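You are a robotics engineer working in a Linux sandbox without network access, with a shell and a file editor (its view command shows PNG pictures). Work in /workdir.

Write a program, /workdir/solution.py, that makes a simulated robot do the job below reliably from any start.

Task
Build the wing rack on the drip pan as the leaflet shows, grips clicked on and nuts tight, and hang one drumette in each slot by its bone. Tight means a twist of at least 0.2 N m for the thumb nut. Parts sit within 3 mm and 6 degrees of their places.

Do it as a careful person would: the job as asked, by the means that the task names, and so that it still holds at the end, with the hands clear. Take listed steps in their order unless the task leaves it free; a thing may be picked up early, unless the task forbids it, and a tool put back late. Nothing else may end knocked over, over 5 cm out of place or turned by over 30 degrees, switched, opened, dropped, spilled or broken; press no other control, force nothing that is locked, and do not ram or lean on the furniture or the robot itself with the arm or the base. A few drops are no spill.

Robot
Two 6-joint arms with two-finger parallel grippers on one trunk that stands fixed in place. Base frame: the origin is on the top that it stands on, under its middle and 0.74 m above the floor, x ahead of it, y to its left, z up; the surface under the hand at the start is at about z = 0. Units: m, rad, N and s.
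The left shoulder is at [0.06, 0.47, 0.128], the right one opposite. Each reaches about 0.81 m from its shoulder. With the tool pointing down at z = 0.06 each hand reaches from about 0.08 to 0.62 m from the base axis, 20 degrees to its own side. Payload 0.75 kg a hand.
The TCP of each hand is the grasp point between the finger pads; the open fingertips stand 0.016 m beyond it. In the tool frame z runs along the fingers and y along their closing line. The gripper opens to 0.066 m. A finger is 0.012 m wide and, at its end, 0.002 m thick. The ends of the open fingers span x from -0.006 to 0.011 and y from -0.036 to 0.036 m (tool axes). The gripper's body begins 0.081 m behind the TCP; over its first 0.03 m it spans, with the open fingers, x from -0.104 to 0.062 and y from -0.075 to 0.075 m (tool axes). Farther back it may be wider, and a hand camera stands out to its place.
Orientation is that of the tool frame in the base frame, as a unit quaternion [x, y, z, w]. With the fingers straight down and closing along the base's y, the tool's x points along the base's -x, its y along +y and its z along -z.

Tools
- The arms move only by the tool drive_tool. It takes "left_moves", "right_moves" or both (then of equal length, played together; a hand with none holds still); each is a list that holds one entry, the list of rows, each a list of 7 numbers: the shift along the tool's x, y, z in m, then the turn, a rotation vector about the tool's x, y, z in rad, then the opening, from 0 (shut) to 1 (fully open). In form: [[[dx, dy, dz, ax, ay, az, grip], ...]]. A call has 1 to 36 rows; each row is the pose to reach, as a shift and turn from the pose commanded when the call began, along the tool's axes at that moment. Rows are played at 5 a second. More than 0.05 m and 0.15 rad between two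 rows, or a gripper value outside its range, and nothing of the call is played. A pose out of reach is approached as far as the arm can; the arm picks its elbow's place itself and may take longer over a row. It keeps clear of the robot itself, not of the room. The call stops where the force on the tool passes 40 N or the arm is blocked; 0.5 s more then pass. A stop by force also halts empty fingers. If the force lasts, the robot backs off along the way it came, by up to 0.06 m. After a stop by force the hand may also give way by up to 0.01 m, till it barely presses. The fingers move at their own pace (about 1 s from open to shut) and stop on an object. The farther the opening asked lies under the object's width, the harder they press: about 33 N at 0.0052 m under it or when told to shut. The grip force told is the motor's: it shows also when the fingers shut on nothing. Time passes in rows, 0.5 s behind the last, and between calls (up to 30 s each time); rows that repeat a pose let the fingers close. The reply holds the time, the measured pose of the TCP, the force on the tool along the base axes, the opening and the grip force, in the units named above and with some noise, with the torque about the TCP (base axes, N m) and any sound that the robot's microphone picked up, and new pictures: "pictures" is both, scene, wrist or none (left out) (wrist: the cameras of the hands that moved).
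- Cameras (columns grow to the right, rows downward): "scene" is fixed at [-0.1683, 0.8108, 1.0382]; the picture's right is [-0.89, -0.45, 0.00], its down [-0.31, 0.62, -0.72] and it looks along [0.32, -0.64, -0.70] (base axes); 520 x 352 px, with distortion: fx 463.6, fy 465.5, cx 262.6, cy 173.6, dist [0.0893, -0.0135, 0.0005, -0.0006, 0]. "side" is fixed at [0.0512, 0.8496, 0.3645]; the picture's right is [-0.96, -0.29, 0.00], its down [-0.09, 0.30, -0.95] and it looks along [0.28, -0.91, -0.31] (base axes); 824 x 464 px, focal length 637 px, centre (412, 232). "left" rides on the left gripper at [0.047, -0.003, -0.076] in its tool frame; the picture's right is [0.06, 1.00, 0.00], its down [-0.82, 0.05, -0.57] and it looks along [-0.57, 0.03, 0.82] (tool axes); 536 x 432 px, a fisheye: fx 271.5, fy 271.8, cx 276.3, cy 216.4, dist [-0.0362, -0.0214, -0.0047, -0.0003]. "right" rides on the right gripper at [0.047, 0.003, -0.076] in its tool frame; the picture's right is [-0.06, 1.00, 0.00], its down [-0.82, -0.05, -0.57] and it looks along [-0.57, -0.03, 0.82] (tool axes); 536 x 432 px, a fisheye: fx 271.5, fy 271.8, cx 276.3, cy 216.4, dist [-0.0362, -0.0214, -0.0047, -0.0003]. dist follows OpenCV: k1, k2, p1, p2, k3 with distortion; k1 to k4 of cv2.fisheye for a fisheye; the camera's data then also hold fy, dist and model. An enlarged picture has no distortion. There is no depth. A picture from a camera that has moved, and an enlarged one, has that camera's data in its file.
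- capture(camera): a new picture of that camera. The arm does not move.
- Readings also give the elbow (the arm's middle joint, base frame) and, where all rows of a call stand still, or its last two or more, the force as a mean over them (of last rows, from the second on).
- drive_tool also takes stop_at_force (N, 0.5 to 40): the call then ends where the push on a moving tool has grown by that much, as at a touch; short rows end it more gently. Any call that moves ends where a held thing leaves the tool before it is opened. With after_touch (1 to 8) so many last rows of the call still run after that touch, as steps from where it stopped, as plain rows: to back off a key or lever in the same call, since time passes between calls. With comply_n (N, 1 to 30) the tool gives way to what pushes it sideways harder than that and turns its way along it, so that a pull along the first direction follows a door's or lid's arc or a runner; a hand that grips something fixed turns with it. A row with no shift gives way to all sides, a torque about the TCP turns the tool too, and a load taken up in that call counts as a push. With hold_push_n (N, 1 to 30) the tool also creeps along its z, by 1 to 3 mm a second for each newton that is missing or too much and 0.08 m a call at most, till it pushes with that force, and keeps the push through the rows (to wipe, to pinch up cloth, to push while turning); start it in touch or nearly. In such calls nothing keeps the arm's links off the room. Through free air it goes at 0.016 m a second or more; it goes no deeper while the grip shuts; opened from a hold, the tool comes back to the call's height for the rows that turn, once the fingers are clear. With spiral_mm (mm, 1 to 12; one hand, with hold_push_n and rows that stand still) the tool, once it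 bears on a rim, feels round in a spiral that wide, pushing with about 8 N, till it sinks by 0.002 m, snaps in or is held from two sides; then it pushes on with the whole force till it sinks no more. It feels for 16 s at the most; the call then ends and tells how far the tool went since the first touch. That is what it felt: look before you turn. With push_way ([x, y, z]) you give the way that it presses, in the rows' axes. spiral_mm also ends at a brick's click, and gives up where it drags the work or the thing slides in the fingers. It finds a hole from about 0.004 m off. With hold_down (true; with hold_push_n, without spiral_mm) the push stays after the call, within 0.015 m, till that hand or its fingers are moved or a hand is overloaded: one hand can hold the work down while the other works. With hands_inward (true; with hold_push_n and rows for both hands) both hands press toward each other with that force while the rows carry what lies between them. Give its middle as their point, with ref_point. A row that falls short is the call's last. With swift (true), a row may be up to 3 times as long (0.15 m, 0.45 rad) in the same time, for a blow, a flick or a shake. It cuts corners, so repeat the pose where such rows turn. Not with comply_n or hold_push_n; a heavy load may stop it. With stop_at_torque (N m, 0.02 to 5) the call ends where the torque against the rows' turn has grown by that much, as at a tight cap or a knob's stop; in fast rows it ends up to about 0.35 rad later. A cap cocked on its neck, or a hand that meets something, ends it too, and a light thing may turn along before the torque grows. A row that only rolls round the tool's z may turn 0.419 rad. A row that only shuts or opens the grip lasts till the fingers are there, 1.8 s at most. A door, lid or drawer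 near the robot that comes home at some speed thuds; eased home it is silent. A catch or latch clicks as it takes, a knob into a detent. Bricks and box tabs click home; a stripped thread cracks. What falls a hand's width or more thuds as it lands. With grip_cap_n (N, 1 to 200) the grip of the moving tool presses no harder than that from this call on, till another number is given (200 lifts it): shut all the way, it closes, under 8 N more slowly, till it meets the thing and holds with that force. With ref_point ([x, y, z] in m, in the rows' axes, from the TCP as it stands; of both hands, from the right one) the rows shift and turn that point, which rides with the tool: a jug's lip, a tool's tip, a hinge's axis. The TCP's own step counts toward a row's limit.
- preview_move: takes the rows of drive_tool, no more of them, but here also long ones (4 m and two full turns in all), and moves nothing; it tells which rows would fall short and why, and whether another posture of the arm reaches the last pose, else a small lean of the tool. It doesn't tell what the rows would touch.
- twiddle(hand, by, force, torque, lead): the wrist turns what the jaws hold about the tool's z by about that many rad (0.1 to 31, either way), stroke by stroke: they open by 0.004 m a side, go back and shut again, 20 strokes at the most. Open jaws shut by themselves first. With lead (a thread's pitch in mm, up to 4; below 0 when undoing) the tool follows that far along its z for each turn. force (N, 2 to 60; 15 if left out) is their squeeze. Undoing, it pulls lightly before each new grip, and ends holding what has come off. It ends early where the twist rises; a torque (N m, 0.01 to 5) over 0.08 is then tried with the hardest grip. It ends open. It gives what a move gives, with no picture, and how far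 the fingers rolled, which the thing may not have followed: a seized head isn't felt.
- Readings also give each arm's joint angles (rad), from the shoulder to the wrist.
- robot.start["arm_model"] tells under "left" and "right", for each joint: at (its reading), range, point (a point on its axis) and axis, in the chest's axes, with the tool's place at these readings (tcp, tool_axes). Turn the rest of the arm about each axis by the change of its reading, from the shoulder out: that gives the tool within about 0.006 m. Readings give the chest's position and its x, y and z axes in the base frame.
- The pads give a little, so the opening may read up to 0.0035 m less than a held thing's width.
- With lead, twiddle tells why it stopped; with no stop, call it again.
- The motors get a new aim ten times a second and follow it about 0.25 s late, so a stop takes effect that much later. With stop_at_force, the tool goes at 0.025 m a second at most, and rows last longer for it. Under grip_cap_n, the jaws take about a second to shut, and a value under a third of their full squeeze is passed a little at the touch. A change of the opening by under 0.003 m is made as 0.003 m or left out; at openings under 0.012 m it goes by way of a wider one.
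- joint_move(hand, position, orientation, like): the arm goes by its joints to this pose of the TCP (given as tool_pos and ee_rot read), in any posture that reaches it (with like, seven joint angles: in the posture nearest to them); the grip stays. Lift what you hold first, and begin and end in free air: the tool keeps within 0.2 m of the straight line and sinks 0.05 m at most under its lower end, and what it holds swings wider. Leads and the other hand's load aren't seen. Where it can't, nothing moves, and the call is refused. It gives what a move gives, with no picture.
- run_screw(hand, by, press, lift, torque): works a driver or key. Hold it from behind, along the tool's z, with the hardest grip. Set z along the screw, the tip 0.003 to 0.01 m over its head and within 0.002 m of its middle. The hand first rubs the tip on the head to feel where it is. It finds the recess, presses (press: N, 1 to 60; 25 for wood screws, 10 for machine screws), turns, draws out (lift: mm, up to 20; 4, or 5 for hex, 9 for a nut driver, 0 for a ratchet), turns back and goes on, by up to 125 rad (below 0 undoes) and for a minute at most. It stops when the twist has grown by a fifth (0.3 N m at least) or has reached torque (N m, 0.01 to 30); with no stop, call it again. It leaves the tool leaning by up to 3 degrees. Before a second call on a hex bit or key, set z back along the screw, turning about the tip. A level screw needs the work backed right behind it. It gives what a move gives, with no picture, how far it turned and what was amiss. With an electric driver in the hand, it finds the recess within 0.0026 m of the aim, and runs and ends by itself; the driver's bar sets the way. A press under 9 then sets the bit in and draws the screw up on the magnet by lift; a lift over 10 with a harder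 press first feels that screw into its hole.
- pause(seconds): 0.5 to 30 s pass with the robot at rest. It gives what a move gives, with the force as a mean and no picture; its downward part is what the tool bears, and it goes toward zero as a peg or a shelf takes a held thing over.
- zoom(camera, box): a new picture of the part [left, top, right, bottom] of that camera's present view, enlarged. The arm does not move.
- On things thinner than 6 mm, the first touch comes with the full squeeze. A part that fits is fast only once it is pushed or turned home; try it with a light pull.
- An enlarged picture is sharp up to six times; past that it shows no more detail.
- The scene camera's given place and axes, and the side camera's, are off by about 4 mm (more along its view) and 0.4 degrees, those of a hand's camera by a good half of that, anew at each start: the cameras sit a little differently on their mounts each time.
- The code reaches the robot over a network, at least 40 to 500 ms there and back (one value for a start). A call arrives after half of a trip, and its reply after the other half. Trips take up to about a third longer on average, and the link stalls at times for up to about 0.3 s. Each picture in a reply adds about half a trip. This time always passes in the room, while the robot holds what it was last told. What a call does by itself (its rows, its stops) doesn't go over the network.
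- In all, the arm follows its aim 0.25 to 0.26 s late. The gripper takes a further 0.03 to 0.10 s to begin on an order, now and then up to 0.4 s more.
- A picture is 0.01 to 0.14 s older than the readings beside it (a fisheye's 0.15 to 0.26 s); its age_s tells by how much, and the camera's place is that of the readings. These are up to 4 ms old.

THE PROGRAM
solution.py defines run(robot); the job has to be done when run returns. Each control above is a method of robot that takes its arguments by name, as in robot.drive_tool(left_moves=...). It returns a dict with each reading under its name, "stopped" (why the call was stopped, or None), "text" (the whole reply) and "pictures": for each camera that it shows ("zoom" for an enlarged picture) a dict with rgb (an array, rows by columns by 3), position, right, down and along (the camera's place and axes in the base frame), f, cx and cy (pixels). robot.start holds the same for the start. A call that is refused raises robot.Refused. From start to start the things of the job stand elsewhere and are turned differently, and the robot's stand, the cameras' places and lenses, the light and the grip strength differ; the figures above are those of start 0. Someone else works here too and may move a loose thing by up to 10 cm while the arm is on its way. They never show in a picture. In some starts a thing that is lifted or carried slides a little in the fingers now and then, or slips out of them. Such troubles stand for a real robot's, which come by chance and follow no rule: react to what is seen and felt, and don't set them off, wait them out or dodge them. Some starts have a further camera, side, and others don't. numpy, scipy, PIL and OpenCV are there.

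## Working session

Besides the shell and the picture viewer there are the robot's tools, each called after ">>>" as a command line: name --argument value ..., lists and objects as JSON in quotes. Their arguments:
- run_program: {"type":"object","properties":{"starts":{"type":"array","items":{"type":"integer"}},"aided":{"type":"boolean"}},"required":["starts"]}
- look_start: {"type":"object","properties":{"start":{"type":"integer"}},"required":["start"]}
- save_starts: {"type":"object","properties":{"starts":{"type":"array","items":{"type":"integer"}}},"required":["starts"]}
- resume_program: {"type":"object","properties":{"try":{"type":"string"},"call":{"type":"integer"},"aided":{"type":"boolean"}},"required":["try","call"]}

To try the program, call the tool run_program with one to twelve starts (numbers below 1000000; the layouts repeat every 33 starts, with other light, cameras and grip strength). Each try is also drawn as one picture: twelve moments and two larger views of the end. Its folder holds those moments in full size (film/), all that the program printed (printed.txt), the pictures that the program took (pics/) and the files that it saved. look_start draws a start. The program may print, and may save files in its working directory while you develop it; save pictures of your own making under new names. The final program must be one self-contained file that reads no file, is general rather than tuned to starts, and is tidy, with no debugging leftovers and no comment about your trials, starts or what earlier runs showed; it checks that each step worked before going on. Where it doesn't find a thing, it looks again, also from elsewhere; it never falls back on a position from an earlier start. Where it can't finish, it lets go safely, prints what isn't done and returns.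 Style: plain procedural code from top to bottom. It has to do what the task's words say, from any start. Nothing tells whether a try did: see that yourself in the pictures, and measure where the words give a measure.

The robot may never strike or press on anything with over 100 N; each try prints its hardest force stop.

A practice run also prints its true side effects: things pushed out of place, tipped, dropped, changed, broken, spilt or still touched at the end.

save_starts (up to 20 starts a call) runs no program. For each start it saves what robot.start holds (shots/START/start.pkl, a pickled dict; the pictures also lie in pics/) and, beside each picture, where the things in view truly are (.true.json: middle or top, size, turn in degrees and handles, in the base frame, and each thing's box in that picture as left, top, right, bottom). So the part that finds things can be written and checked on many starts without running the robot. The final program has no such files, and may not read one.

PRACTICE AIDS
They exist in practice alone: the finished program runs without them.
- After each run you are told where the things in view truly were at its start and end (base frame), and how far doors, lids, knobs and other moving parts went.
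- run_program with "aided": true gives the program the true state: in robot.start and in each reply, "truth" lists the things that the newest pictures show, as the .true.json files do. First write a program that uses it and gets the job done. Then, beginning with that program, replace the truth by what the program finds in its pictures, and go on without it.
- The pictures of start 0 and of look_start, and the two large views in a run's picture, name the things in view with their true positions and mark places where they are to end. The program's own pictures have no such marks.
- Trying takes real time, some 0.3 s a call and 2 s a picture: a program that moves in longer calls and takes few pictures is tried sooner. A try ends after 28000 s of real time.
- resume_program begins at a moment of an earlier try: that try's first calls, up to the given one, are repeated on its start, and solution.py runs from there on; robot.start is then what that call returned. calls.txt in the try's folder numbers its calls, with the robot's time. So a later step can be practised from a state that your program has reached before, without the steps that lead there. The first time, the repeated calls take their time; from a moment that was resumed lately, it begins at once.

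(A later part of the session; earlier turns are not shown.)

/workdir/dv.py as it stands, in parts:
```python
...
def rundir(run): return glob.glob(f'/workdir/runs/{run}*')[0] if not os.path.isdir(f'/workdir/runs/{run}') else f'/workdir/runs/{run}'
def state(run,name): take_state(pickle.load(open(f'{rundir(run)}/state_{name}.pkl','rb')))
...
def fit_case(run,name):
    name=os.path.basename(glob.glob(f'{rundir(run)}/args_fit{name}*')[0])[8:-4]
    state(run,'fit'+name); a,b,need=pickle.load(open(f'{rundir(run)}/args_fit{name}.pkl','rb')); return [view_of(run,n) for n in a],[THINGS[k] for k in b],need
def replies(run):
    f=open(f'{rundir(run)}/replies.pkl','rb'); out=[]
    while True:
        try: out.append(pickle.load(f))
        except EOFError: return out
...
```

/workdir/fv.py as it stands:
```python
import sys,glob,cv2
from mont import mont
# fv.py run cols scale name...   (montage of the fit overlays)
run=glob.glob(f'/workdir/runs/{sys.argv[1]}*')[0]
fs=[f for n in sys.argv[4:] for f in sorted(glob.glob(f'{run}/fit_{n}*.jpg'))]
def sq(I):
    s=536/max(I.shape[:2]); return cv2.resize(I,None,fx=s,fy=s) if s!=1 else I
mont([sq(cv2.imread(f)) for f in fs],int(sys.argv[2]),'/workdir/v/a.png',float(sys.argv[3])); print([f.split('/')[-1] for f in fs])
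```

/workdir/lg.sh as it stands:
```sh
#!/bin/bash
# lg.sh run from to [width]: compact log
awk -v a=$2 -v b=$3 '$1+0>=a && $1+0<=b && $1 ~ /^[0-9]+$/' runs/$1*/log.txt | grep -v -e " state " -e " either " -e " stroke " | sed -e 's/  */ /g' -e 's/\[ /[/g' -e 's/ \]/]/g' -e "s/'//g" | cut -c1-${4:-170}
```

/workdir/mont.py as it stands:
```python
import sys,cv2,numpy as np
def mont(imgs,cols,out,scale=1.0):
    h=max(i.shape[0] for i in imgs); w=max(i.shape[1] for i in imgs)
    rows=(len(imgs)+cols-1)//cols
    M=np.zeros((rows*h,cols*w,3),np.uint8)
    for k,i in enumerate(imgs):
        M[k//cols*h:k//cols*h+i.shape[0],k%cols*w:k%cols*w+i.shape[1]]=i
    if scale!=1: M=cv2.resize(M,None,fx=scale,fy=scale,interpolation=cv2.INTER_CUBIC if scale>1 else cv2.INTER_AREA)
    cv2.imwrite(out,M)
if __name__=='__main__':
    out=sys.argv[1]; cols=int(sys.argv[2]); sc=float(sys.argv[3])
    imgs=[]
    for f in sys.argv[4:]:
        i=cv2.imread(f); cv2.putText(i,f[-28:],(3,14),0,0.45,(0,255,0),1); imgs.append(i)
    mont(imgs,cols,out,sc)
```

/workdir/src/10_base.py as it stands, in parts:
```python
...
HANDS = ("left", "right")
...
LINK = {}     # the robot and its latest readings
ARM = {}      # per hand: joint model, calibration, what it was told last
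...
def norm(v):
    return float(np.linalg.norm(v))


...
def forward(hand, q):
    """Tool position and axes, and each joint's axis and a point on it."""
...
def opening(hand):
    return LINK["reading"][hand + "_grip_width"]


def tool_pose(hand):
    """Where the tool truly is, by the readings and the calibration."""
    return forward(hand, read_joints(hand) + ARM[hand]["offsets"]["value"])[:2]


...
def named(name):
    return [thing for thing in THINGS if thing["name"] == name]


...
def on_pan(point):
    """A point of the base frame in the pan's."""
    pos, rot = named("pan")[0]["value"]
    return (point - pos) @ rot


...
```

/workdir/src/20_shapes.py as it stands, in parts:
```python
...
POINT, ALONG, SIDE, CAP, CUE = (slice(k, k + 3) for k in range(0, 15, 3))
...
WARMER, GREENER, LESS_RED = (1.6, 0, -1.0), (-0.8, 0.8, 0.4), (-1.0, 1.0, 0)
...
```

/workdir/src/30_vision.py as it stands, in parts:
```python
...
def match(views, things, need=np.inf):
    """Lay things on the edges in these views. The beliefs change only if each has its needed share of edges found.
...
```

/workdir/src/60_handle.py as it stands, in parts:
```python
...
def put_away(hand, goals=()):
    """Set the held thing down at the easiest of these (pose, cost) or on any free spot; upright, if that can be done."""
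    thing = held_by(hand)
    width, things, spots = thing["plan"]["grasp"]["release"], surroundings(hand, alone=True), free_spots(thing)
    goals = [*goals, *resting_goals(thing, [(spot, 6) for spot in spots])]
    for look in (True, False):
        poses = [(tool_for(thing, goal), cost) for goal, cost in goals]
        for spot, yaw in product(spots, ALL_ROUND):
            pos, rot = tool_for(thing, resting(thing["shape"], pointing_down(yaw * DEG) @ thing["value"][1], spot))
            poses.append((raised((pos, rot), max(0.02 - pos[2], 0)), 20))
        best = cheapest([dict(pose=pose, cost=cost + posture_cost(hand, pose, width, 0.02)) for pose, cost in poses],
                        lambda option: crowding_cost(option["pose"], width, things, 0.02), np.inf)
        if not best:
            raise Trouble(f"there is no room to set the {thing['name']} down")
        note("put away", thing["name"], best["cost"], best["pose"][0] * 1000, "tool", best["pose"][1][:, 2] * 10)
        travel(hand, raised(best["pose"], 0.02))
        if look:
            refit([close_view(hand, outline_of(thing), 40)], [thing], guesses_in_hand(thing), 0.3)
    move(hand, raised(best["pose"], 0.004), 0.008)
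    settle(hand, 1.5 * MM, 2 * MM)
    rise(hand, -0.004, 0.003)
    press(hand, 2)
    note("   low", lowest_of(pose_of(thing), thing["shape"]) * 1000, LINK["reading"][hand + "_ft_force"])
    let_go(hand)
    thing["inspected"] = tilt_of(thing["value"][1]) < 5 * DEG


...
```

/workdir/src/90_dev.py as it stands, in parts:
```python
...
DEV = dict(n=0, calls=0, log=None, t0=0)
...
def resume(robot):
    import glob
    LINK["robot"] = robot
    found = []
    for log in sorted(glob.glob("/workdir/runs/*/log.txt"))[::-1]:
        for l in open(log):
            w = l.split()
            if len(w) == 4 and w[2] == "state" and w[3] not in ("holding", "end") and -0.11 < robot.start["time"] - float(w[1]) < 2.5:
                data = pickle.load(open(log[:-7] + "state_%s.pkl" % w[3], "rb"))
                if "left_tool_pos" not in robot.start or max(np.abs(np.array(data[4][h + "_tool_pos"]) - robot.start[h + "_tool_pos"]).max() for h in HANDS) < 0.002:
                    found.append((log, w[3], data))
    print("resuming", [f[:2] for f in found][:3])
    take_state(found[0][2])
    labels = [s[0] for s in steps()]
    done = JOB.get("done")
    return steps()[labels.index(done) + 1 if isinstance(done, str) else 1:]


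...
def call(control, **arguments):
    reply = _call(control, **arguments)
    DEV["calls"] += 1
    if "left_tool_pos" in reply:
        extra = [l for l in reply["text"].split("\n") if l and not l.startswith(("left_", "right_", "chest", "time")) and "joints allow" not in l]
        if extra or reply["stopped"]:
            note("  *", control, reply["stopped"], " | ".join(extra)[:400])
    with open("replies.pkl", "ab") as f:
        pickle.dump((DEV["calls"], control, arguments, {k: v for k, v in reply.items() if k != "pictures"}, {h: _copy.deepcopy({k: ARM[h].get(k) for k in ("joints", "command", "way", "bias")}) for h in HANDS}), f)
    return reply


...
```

```bash
cd /workdir; python dr.py 042 | cut -c1-200
```

```text
042_start231
    470 drum  [101 106 115] I[355 59 0]U T ok
    647 drum  [114 -174 109] I[367 -247 31]L T
    675 drum  [104 -37 55] ok
    703 drum  [62 -73 55] I[326 -99 25]L T P I[88 144 21]L T P T ok
    809 drum  [21 -79 55] I[279 -100 25]L T P I[272 -327 21]L T P T ok
042_start232
    426 drum  [11 343 32] I[263 299 4]U T
    453 drum  [105 59 56] I[346 8 23]L T !dinwi x1 I[345 8 23]L T !dinwi I[267 -175 25]L T ok
    564 drum  [73 127 114] I[345 6 24]L T ok
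    633 drum  [123 432 26] I[373 392 4]U T T ok
    817 drum  [59 -60 54] I[309 -102 5]U !rhwss !rhwss T !rhwss I[317 -98 4]U T !rhdng P T !dinwi FAIL
    963 drum  [14 -175 95] I[280 -237 31]L T ok
    1016 drum  [-20 -34 54] ok
042_start233
    541 drum  [-20 52 54] !dinwi I[231 95 4]U !lhwss !lhwss T P T ok
    672 drum  [15 200 118] I[317 242 7]U T T ok
    783 drum  [-7 -365 5] I[246 -325 5]U T
    804 drum  [124 -380 65] I[377 -335 6]U T T ok
    910 drum  [-59 -93 112] I[192 -78 21]L T
    931 drum  [120 -440 85] I[385 -408 36]L T P T !rhdng !rhdng P !dinwi !rhdng FAIL
042_start234
    502 drum  [-1 333 31] I[270 392 3]U T ok
    637 drum  [-68 342 94] I[204 405 5]U T T ok
    753 drum  [23 -107 112] I[299 -71 31]L T
    777 drum  [21 -83 115] I[270 2 26]L T !rhdng P I[424 -245 21]L T P T ok
042_start235
    510 drum  [29 129 113] I[304 188 27]L T ok
    555 drum  [-20 78 69] I[229 114 4]U !lhwss T P !dinwi I[454 155 0]U T ok
    641 drum  [-43 415 110] x2 !dintb x2 !dintb x2 !dintb FAIL
042_start236
    502 drum  [62 78 101] I[309 112 26]L T P I[93 -161 21]L T ok
    573 drum  [176 398 86] I[446 441 5]U T ok
    618 drum  [40 240 112] I[301 294 9]U T ok
    770 drum  [105 -79 98] I[349 -5 25]L T P I[96 -165 22]L T
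    826 drum  [105 -32 57] T ok
    869 drum  [36 -361 41] I[256 -304 5]U T T ok
    961 drum  [-20 -74 54] I[212 -4 4]U T ok
042_start237
    144 cup   [-87 -100 109] x9 !cintb x1 I[226 -85 32]L T !cinwi I[223 -76 31]L T !cinwi I[186 -75 23]L T !cinwi FAIL
042_start238
    266 plat  [0 0 129] ok
    377 nut   [253 -132 20] x9 I[450 -148 7]U T P T ok
    573 drum  [104 53 55] !dinwi I[354 104 4]U !lhwss !lhwss !lhwss T P T ok
    696 drum  [57 407 25] I[330 453 5]U T ok
    787 drum  [-62 62 53] I[190 116 4]U !lhwss !lhwss T ok
    981 drum  [50 -379 82] I[287 -333 4]U T T ok
    1048 drum  [-20 -107 111] I[223 -6 28]L T P I[469 -421 18]L T ok
042_start239
    81 grip  [11 -105 110] I[399 -158 10]L T ok
    399 nut   [-45 -64 169] x10 !nintb x10 !nintb x12 !nintb FAIL
```

```bash
cd /workdir; ./lg.sh 042_start233 541 610 210 | grep -v -e sighting -e best -e " fit "| head -22; echo; ./lg.sh 042_start238 787 850 210 | grep -v -e sighting -e best -e " fit "| head -16;  echo; ./lg.sh 042_start232 817 935 210 | grep -v -e sighting -e best -e " fit "| head -40
```

```text
 541 1020.0 DROP drumette [230.5 97.3 54.2] on pan [-20.9 52.9 54.]
 543 1022.6 TROUBLE injected drop
 556 1041.1 TROUBLE a drumette is not where it was
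 565 1060.2 inspected drumette True [231.9 95.5 4.7] lean [0.2 0.1 -0.] low 4.68
 565 1060.2 plan drumette left cost 19.12 open 38.00 width 18.00 tool [1.3 -1.1 -9.9] [0.3 1.7 -9.8] from [231.9 95.5 4.7] to (spot, array([80., 230., 0.]))
 569 1100.6 * drive_tool stopped in row 2 (left hand): the force on the tool passed its limit at 46 N (the readings are from after the stop); the commanded pose is now the measured one stops so far: 1, the hard
 569 1100.6 TROUBLE the left hand was stopped: stopped in row 2 (left hand): the force on the tool passed its limit at 46 N (the readings are from after the stop); the commanded pose is now the measured one
 570 1102.3 * pause None stops so far: 1, the hardest at 46 N
 571 1103.5 * drive_tool None stops so far: 1, the hardest at 46 N
 572 1105.6 * drive_tool None stops so far: 1, the hardest at 46 N
 572 1105.6 plan drumette left cost 12.35 open 38.00 width 18.00 tool [1.3 -1.3 -9.8] [1.2 -1.2 -9.8] from [231.3 94.1 5.] to (spot, array([455., 110., 0.]))
 573 1141.7 * drive_tool None stops so far: 1, the hardest at 46 N
 574 1142.7 * joint_move None stops so far: 1, the hardest at 46 N
 576 1145.6 * drive_tool None stops so far: 1, the hardest at 46 N
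 577 1146.8 * drive_tool None stops so far: 1, the hardest at 46 N
 578 1147.9 * drive_tool None stops so far: 1, the hardest at 46 N
 579 1149.0 * drive_tool None stops so far: 1, the hardest at 46 N
 580 1150.2 * drive_tool None stops so far: 1, the hardest at 46 N
 581 1151.3 * drive_tool None stops so far: 1, the hardest at 46 N
 582 1152.4 * drive_tool None stops so far: 1, the hardest at 46 N
 583 1153.6 * drive_tool None stops so far: 1, the hardest at 46 N
 584 1154.7 * drive_tool None stops so far: 1, the hardest at 46 N

 787 1479.9 * drive_tool None stops so far: 3, the hardest at 46 N
 787 1479.9 DROP drumette [189.6 117.5 53.4] on pan [-62.6 62.4 53.2]
 788 1481.1 * drive_tool None stops so far: 3, the hardest at 46 N
 789 1482.2 * drive_tool None stops so far: 3, the hardest at 46 N
 789 1482.2 TROUBLE injected drop
 790 1483.8 * pause None stops so far: 3, the hardest at 46 N
 791 1485.0 * drive_tool None stops so far: 3, the hardest at 46 N
 792 1487.0 * drive_tool None stops so far: 3, the hardest at 46 N
 793 1488.6 * drive_tool None stops so far: 3, the hardest at 46 N
 794 1489.4 * joint_move None stops so far: 3, the hardest at 46 N
 796 1491.5 * drive_tool None stops so far: 3, the hardest at 46 N
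 798 1498.7 * drive_tool None stops so far: 3, the hardest at 46 N
 800 1502.7 * drive_tool None stops so far: 3, the hardest at 46 N
 801 1502.7 inspected drumette True [190.4 116.4 4.3] lean [0.5 -0.4 0.] low 4.17
 801 1502.7 plan drumette left cost 4.77 open 38.00 width 18.00 tool [0.2 -4.9 -8.7] [0.3 4.9 -8.7] from [190.4 116.4 4.3] to [-63. 29.7 45.7]
 802 1514.6 * drive_tool None stops so far: 3, the hardest at 46 N

 817 1842.4 DROP drumette [311.5 -102.8 57.9] on pan [59.3 -60.9 54.6]
 819 1845.2 TROUBLE injected drop
 831 1867.1 inspected drumette True [309.7 -102.4 5.] lean [-0.1 0.8 0.] low 4.83
 831 1867.1 plan drumette right cost 2.72 open 38.00 width 18.00 tool [-0.5 5. -8.7] [0. 4.7 -8.8] from [309.7 -102.4 5.] to [63. -29.7 45.7]
 843 1887.4 * drive_tool stopped in row 3 (right hand): the force on the tool passed its limit at 51 N (the readings are from after the stop); the commanded pose is now the measured one stops so far: 1, the har
 843 1887.4 TROUBLE the right hand was stopped: stopped in row 3 (right hand): the force on the tool passed its limit at 51 N (the readings are from after the stop); the commanded pose is now the measured one
 844 1889.1 * pause None stops so far: 1, the hardest at 51 N
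 845 1890.3 * drive_tool None stops so far: 1, the hardest at 51 N
 846 1892.4 * drive_tool None stops so far: 1, the hardest at 51 N
 846 1892.4 plan drumette right cost 2.19 open 38.00 width 18.00 tool [0.3 4.9 -8.7] [0. 4.7 -8.8] from [310.4 -104.1 6.3] to [63. -29.7 45.7]
 847 1895.7 * drive_tool None stops so far: 1, the hardest at 51 N
 848 1896.6 * joint_move None stops so far: 1, the hardest at 51 N
 850 1899.7 * drive_tool None stops so far: 1, the hardest at 51 N
 851 1900.9 * drive_tool None stops so far: 1, the hardest at 51 N
 852 1902.1 * drive_tool None stops so far: 1, the hardest at 51 N
 853 1903.2 * drive_tool None stops so far: 1, the hardest at 51 N
 854 1904.3 * drive_tool None stops so far: 1, the hardest at 51 N
 855 1905.5 * drive_tool None stops so far: 1, the hardest at 51 N
 856 1906.7 * drive_tool None stops so far: 1, the hardest at 51 N
 857 1907.8 * drive_tool None stops so far: 1, the hardest at 51 N
 858 1909.0 * drive_tool None stops so far: 1, the hardest at 51 N
 859 1910.2 * drive_tool stopped in row 3 (right hand): the force on the tool passed its limit at 54 N (the readings are from after the stop); the commanded pose is now the measured one stops so far: 2, the har
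 859 1910.2 TROUBLE the right hand was stopped: stopped in row 3 (right hand): the force on the tool passed its limit at 54 N (the readings are from after the stop); the commanded pose is now the measured one
 860 1911.9 * pause None stops so far: 2, the hardest at 54 N
 861 1913.1 * drive_tool None stops so far: 2, the hardest at 54 N
 862 1915.2 * drive_tool None stops so far: 2, the hardest at 54 N
 862 1915.2 plan drumette right cost 2.52 open 38.00 width 18.00 tool [-0.1 3.4 -9.4] [1.8 -3.3 -9.3] from [310.4 -102.4 6.4] to [63. -29.7 45.7]
 863 1921.5 * drive_tool None stops so far: 2, the hardest at 54 N
 864 1922.4 * joint_move None stops so far: 2, the hardest at 54 N
 866 1925.1 * drive_tool None stops so far: 2, the hardest at 54 N
 867 1926.9 * drive_tool None stops so far: 2, the hardest at 54 N
 868 1928.0 * drive_tool None stops so far: 2, the hardest at 54 N
 869 1929.2 * drive_tool None stops so far: 2, the hardest at 54 N
 870 1930.3 * drive_tool None stops so far: 2, the hardest at 54 N
 871 1931.5 * drive_tool None stops so far: 2, the hardest at 54 N
 872 1932.6 * drive_tool None stops so far: 2, the hardest at 54 N
 873 1933.8 * drive_tool None stops so far: 2, the hardest at 54 N
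 874 1935.2 * drive_tool None stops so far: 2, the hardest at 54 N
 874 1935.2 take drumette miss [-0.3 -0.8 -1.5] width 16.30 force 33.20 moved [0.3 0.7 1.5]
 875 1937.0 * drive_tool None stops so far: 2, the hardest at 54 N
```

```bash
cd /workdir; sed -i 's/grep -v -e " state " -e " either " -e " stroke "/grep -v -e " state " -e " either " -e " stroke " -e "None stops so far"/' lg.sh; sed -i 's/and "joints allow" not in l\]/and "joints allow" not in l and "stops so far" not in l]/' src/90_dev.py; cat > rp.py <<'EOF'
from dv import *
run,a0,b0=sys.argv[1],int(sys.argv[2]),int(sys.argv[3])
st=[l.split()[3] for l in open(rundir(run)+'/log.txt') if ' state ' in l and int(l.split()[0])<=a0 and 'holding' not in l][-1]
state(run,st); pan=named('pan')[0]['value']
for k,c,a,r,arm in replies(run):
    if a0<=k<=b0 and 'left_tool_pos' in r:
        for h in HANDS:
            if h+'_moves' in a or a.get('hand')==h:
                LINK['reading']=r; p,R=tool_pose(h); aim=forward(h,arm[h]['joints']+ARM[h]['offsets']['value'])[0]
                print(k,c[:5],h[0],len(a.get(h+'_moves',[[]])[0]),'at',(on_pan(p)*1000).round(),'aim',(on_pan(aim)*1000).round(),'z',(R[:,2]@pan[1]).round(1),'x',(R[:,0]@pan[1]).round(1),'F',np.round(r[h+'_ft_force']),'w',round(r[h+'_grip_width']*1000),'STOP' if r['stopped'] else '')
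EOF
python rp.py 042_start232 832 846 | sed -e 's/  */ /g'; python rp.py 042_start233 566 570 | sed -e 's/  */ /g';
```

```text
832 drive r 12 at [ 61. -64. 135.] aim [ 60. -63. 136.] z [-0.1 0.5 -0.8] x [ 0.1 -0.8 -0.5] F [3. 2. 1.] w 53 
834 drive r 7 at [ 65. -67. 121.] aim [ 59. -63. 107.] z [-0.2 0.5 -0.8] x [ 0.4 -0.8 -0.5] F [ -5. -12. 16.] w 37 
835 drive r 2 at [ 65. -67. 120.] aim [ 59. -63. 107.] z [-0.2 0.5 -0.8] x [ 0.4 -0.8 -0.5] F [ -3. -16. 23.] w 37 
836 drive r 2 at [ 65. -67. 120.] aim [ 59. -63. 107.] z [-0.2 0.5 -0.8] x [ 0.4 -0.8 -0.5] F [ -3. -17. 28.] w 36 
837 drive r 2 at [ 65. -67. 119.] aim [ 59. -63. 107.] z [-0.2 0.5 -0.8] x [ 0.4 -0.8 -0.5] F [ -1. -18. 33.] w 36 
838 drive r 2 at [ 65. -67. 119.] aim [ 59. -63. 107.] z [-0.2 0.5 -0.8] x [ 0.3 -0.8 -0.5] F [ -2. -20. 35.] w 36 
839 drive r 2 at [ 65. -67. 119.] aim [ 59. -63. 107.] z [-0.2 0.5 -0.8] x [ 0.3 -0.8 -0.5] F [ -2. -17. 34.] w 36 
840 drive r 2 at [ 65. -67. 119.] aim [ 59. -63. 107.] z [-0.2 0.5 -0.8] x [ 0.3 -0.8 -0.5] F [ -1. -15. 33.] w 36 
841 drive r 2 at [ 64. -67. 118.] aim [ 59. -63. 107.] z [-0.2 0.5 -0.8] x [ 0.3 -0.8 -0.5] F [ -2. -17. 33.] w 36 
842 drive r 2 at [ 65. -68. 118.] aim [ 59. -63. 107.] z [-0.2 0.5 -0.8] x [ 0.3 -0.8 -0.5] F [ -3. -17. 33.] w 36 
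843 drive r 5 at [ 65. -67. 121.] aim [ 59. -63. 85.] z [-0.2 0.5 -0.8] x [ 0.4 -0.8 -0.5] F [-2. -3. 6.] w 38 STOP
845 drive r 1 at [ 65. -67. 122.] aim [ 65. -67. 121.] z [-0.2 0.5 -0.8] x [ 0.4 -0.8 -0.5] F [-2. -3. 5.] w 45 
846 drive r 7 at [ 66. -68. 177.] aim [ 64. -69. 171.] z [-0.2 0.5 -0.8] x [ 0.4 -0.8 -0.5] F [ 0. 0. -2.] w 46 
566 drive l 28 at [-23. 53. 138.] aim [-23. 54. 138.] z [ 0.1 -0.1 -1. ] x [ 0.8 -0.6 0.2] F [ 0. 2. -0.] w 53 
568 drive l 5 at [-22. 51. 127.] aim [-24. 54. 109.] z [ 0.1 -0.2 -1. ] x [ 0.7 -0.7 0.2] F [-3. 10. 27.] w 37 
569 drive l 2 at [-22. 51. 128.] aim [-24. 54. 109.] z [ 0.1 -0.2 -1. ] x [ 0.7 -0.7 0.2] F [-1. 4. 6.] w 38 STOP
```

```bash
cd /workdir; cat > t102.py <<'EOF'
from dv import *
E=[]
for run in [r for r in sorted(os.listdir('runs')) if r[:3]=='041']:
    state(run,'end'); R=replies(run)
    for (k,c,a,r,arm),(k2,c2,a2,_,_) in zip(R,R[1:]):
        for h in HANDS:
            if h+'_moves' in a and h+'_moves' in a2 and len(a2[h+'_moves'][0])==2 and np.allclose(*a2[h+'_moves'][0]) and len(a[h+'_moves'][0])>2:
                LINK['reading']=r; p=tool_pose(h)[0]; aim=forward(h,arm[h]['joints']+ARM[h]['offsets']['value'])[0]; E.append(np.r_[(p-aim)*1000,k])
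E=np.array(E); print(len(E),np.percentile(E[:,2],[0,1,50,90,99,100]),np.percentile(np.hypot(E[:,0],E[:,1]),[50,90,99,100]))
EOF
python t102.py; ./lg.sh 042_start235 555 760 200 | grep -v -e best | cut -c1-170 | head -64
```

```text
485 [-6.89 -4.01  0.07  2.67  4.51  6.74] [1.3  2.34 3.61 4.77]
 555 1015.0 DROP drumette [233.9 133.4 69.] on pan [-20.9 78.5 69.2]
 557 1017.5 TROUBLE injected drop
 565 1027.0 sighting drumette 0.70 0.57 175 [230.1 114.8 3.3] lean [0.6 -1.1 0.]
 565 1027.0 sighting drumette 0.23 0.30 215 [223. 142.5 21.5] lean [-20.6 50.3 0.]
 569 1039.5 fit 124_125 drumette 0.31 d[0.1 -0.4 1.] r[0.2 -0.1 -10.2] 
 569 1039.5 inspected drumette True [229.7 114.1 4.1] lean [0.2 -0.1 0.] low 4.06
 569 1039.5 plan drumette left cost 7.43 open 38.00 width 18.00 tool [-1. -4.9 -8.7] [-4.9 1. -8.7] from [229.7 114.1 4.1] to (spot, array([455., 380., 0.]))
 572 1069.5 fit 125_126 drumette 0.50 d[-0. 0.9 1.1] r[0.6 -0.2 20.7] 
 582 1081.4 * drive_tool stopped in row 3 (left hand): the force on the tool passed its limit at 53 N (the readings are from after the stop); the commanded pose is now th
 582 1081.4 TROUBLE the left hand was stopped: stopped in row 3 (left hand): the force on the tool passed its limit at 53 N (the readings are from after the stop); the co
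 585 1086.3 plan drumette left cost 9.16 open 29.00 width 18.00 tool [1. -6.2 -7.7] [4. -5. -7.7] from [229.7 115. 5.2] to (spot, array([455., 155., 0.]))
 588 1120.1 fit 126_127 drumette 0.46 d[0.9 -3.8 -0.7] r[-0.1 0.2 -0.2] 
 591 1124.8 take drumette miss [-0.4 -0. 0.2] width 16.30 force 33.00 moved [0.2 -0.4 -0.9]
 592 1126.4 put away drumette 3.38 [451.8 158.9 86.2] tool [4.1 -5. -7.6]
 594 1133.0 fit 127_128 drumette 0.47 d[-1.1 -0.2 1.] r[0. -0.7 0.1] 
 594 1133.0 put away drumette 3.34 [451.8 159.4 86.3] tool [4. -4.9 -7.7]
 598 1138.8 low 1.27 [0.7, -0.8, 5.6]
 601 1142.7 plan drumette left cost 0.22 open 38.00 width 18.00 tool [1.2 -1.4 -9.8] [0.8 -1.6 -9.8] from [456.7 155. 1.3] to [-21. 29.7 45.7]
 603 1145.1 fit 128_129 drumette 0.28 d[0. 0. 0.] r[0. 0. 0.] REJECTED
 603 1145.1 TROUBLE a drumette is not where it was
 608 1151.3 sighting drumette 0.57 0.50 164 [454.7 155.8 -0.2] lean [0.8 -0.1 0.]
 612 1159.0 fit 132_130 drumette 0.34 d[0.2 0.2 -1.1] r[0.2 -0. -0.8] 
 612 1159.0 inspected drumette True [454.9 155.7 0.9] lean [0.2 -0. 0.] low 0.89
 612 1159.0 plan drumette left cost 0.21 open 38.00 width 18.00 tool [1.5 -0.8 -9.9] [0.8 -1.6 -9.8] from [454.9 155.7 0.9] to [-21. 29.7 45.7]
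 614 1166.1 fit 133_131 drumette 0.38 d[-0.6 -0.1 1.3] r[-0.3 -0. -14.8] 
 618 1172.1 take drumette miss [0. 0.7 0.3] width 16.30 force 32.70 moved [-0. -0.5 -1.6]
 622 1179.1 fit 135_132 plate 0.49 d[1.4 -3.9 0.4] r[-0.3 -0. 1.] 
 622 1179.1 fit 135_133 drumette 0.36 d[-0. 0.9 0.7] r[-0.7 1. 0.1] plate 0.50 d[0.1 -0.2 0.3] r[-0.2 -0. 0.1] 
 627 1185.9 fit 137_134 plate 0.54 d[0.4 -1.6 0.] r[-0. 0. 0.5] 
 627 1185.9 fit 137_135 drumette 0.46 d[-0.2 -0.2 -0.2] r[0.3 0. -0.1] plate 0.52 d[-0. 0.4 0.1] r[-0.2 0. -0.] 
 627 1185.9 hang in [0.5 1.2 9.8] [-0.1, 3.2, -0.5]
 629 1189.0 hang down [-0.5 0.6 4.5] room -4.03 [-0.2, 0.6, -0.5]
 633 1193.5 fit 138_136 plate 0.44 d[0.2 0.2 0.8] r[-1. -0.1 -0.] 
 634 1193.5 fit 139_137 drumette 0.38 d[0.3 -0.3 -1.7] r[0.1 0. -0.9] plate 0.45 d[0.1 -0.2 0.] r[-0.5 -0. -0.] 
 634 1193.5 seated drumette [-1.2 -2.2 -1.5] lean [-3.3 0.5 -1.8]
 634 1193.5 STEP left drumette 5
 634 1193.5 plan drumette left cost 0.25 open 38.00 width 18.00 tool [-0.1 0.1 -10.] [0. -0.1 -10.] from [224. 466.3 5.] to [-63. 29.7 45.7]
 636 1198.6 fit 140_138 drumette 0.44 d[-0.2 -0.7 1.5] r[-0.2 -0.2 17.9] 
 639 1203.8 take drumette miss [-0.4 0.5 0.3] width 16.30 force 33.00 moved [0.5 -0.4 -1.1]
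 641 1207.0 DROP drumette [224.5 465.3 107.1] on pan [-43.1 415. 110.8]
 642 1208.5 * drive_tool None heard: thud | stops so far: 1, the hardest at 53 N
 643 1209.7 TROUBLE injected drop
 651 1220.2 sighting drumette 0.45 0.53 127 [226.2 464.9 3.7] lean [-0.5 -0.5 0.]
 655 1231.4 fit 144_139 drumette 0.27 d[0. 0. 0.] r[0. 0. 0.] REJECTED
 655 1231.4 inspected drumette False [226. 465.1 3.6] lean [0. 0. 0.] low 3.61
 659 1243.1 sighting drumette 0.56 0.55 223 [225. 466.1 4.6] lean [0.3 0.3 -0.]
 668 1261.2 sighting drumette 0.30 0.36 253 [257.5 -46.1 15.5] lean [-6.2 -86.8 0.]
 672 1276.6 fit 152_140 drumette 0.31 d[-0.3 -1.4 2.9] r[-3.4 3.4 3.2] 
 672 1276.6 inspected drumette False [214.3 -55.9 26.4] lean [-29.4 103.4 0.] low -5.74
 706 1334.5 sighting drumette 0.68 0.58 225 [224.6 467.2 4.6] lean [0.5 0.5 -0.]
 706 1334.5 TROUBLE a drumette is not to be seen
 712 1350.1 sighting drumette 0.45 0.53 125 [226.2 464.8 2.5] lean [-0.5 -0.4 0.]
 716 1361.0 fit 172_141 drumette 0.27 d[0. 0. 0.] r[0. 0. 0.] REJECTED
 716 1361.0 inspected drumette False [226. 465. 2.4] lean [0. 0. 0.] low 2.44
 720 1372.2 sighting drumette 0.56 0.55 228 [225.1 466.1 5.] lean [0.4 0.1 -0.]
```

```bash
cd /workdir; cat > t103.py <<'EOF'
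exec(open("dv.py").read())
from multiprocessing import Pool
DEV['log']=open(os.devnull,'w')
SC=[1,0.7,0.5,0.35]
def scaled(v,s):
    if v['lens'].get('model')=='fisheye' or s==1: return dict(v)
    L=dict(v['lens']); I=cv2.resize(v['image'],None,fx=s,fy=s,interpolation=cv2.INTER_AREA)
    for k in ('f','fy'):
        if k in L: L[k]*=s
    L['cx']=(L['cx']+.5)*s-.5; L['cy']=(L['cy']+.5)*s-.5
    return dict(v,lens=L,image=cv2.GaussianBlur(I,(0,0),0.5))
def cases(run):
    return [w[3] for w in map(str.split,open(f'runs/{run}/log.txt')) if len(w)>5 and w[2]=='fit' and w[4]=='drumette' and (w[-1]!='REJECTED' or float(w[5])>0.26)]
def one(arg):
    run,name=arg; res=[]; poses=[]; false=[]
    for s in SC:
        views,things,need=fit_case(run,name); t=things[0]; f=views[-1]['lens']['f']
        sh=dict(t['shape']); e=sh['edges'].copy(); m=e[:,CUE].any(1); e[m,CUE]=GREENER; sh['edges']=e; t['shape']=sh
        V=[scaled(v,s) for v in views]
        r=match(V,things)[0]; res.append(r['share']); poses.append(r['pose'][0]+r['pose'][1][:,2]*0.07)
        if not t['hand'] and not t['seat']:
            t['value']=(t['value'][0]+[0.018,0.012,0],t['value'][1]); r=match(V,things)[0]; false.append(r['share'] if norm(r['pose'][0]+r['pose'][1][:,2]*0.07-poses[-1])>0.005 else 0.1)
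    return ('hand' if t['hand'] else 'seat' if t['seat'] else 'loose'),res,[norm(p-poses[0])*1000 for p in poses],false,f
if __name__=='__main__':
    jobs=[(r,n) for r in sorted(os.listdir('runs')) if r[:3] in ('041','042') for n in cases(r)[3::9]]+[('042_start235',n) for n in ('144_139','128_129','172_141','124_125')]
    R=Pool(2).map(one,jobs)
    for kind in ('loose','hand','seat'):
        A=np.array([r[1] for r in R if r[0]==kind]); D=np.array([r[2] for r in R if r[0]==kind])
        print(kind,len(A),'f',np.median([r[4] for r in R if r[0]==kind]),'mean',A.mean(0),'min',A.min(0),'p10',np.percentile(A,10,axis=0),'shift p90',np.percentile(D,90,axis=0))
    F=np.array([r[3] for r in R if r[0]=='loose']); print('false',F.mean(0),np.percentile(F,90,axis=0),F.max(0))
    for r in R[-4:]: print(np.array(r[1]),np.array(r[3]),r[4])
EOF
time python t103.py; python fv.py 042_start235 3 0.6 144_139 128_129
```

```text
loose 76 f 896.6 mean [0.44 0.47 0.51 0.54] min [0.24 0.21 0.23 0.23] p10 [0.3  0.35 0.42 0.48] shift p90 [0.   1.58 1.32 1.42]
hand 53 f 623.4 mean [0.5  0.53 0.55 0.58] min [0.4  0.41 0.38 0.45] p10 [0.45 0.49 0.51 0.52] shift p90 [0.   0.39 0.45 0.56]
seat 27 f 858.1 mean [0.52 0.54 0.56 0.57] min [0.39 0.42 0.45 0.45] p10 [0.45 0.47 0.5  0.49] shift p90 [0.   0.55 0.82 1.05]
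false [0.12 0.13 0.14 0.16] [0.21 0.21 0.21 0.24] [0.33 0.33 0.33 0.3 ]
[0.29 0.32 0.4  0.5 ] [0.05 0.07 0.08 0.13] 1076.0
[0.47 0.54 0.59 0.61] [0.06 0.05 0.06 0.09] 918.6
[0.27 0.32 0.41 0.5 ] [0.06 0.05 0.08 0.1 ] 1073.8
[0.32 0.38 0.46 0.54] [0.16 0.18 0.21 0.28] 1006.6
['fit_144_139_143.jpg', 'fit_144_139_144.jpg', 'fit_128_129_128.jpg']
real	1m6.517s
user	2m9.849s
sys	0m1.135s
```

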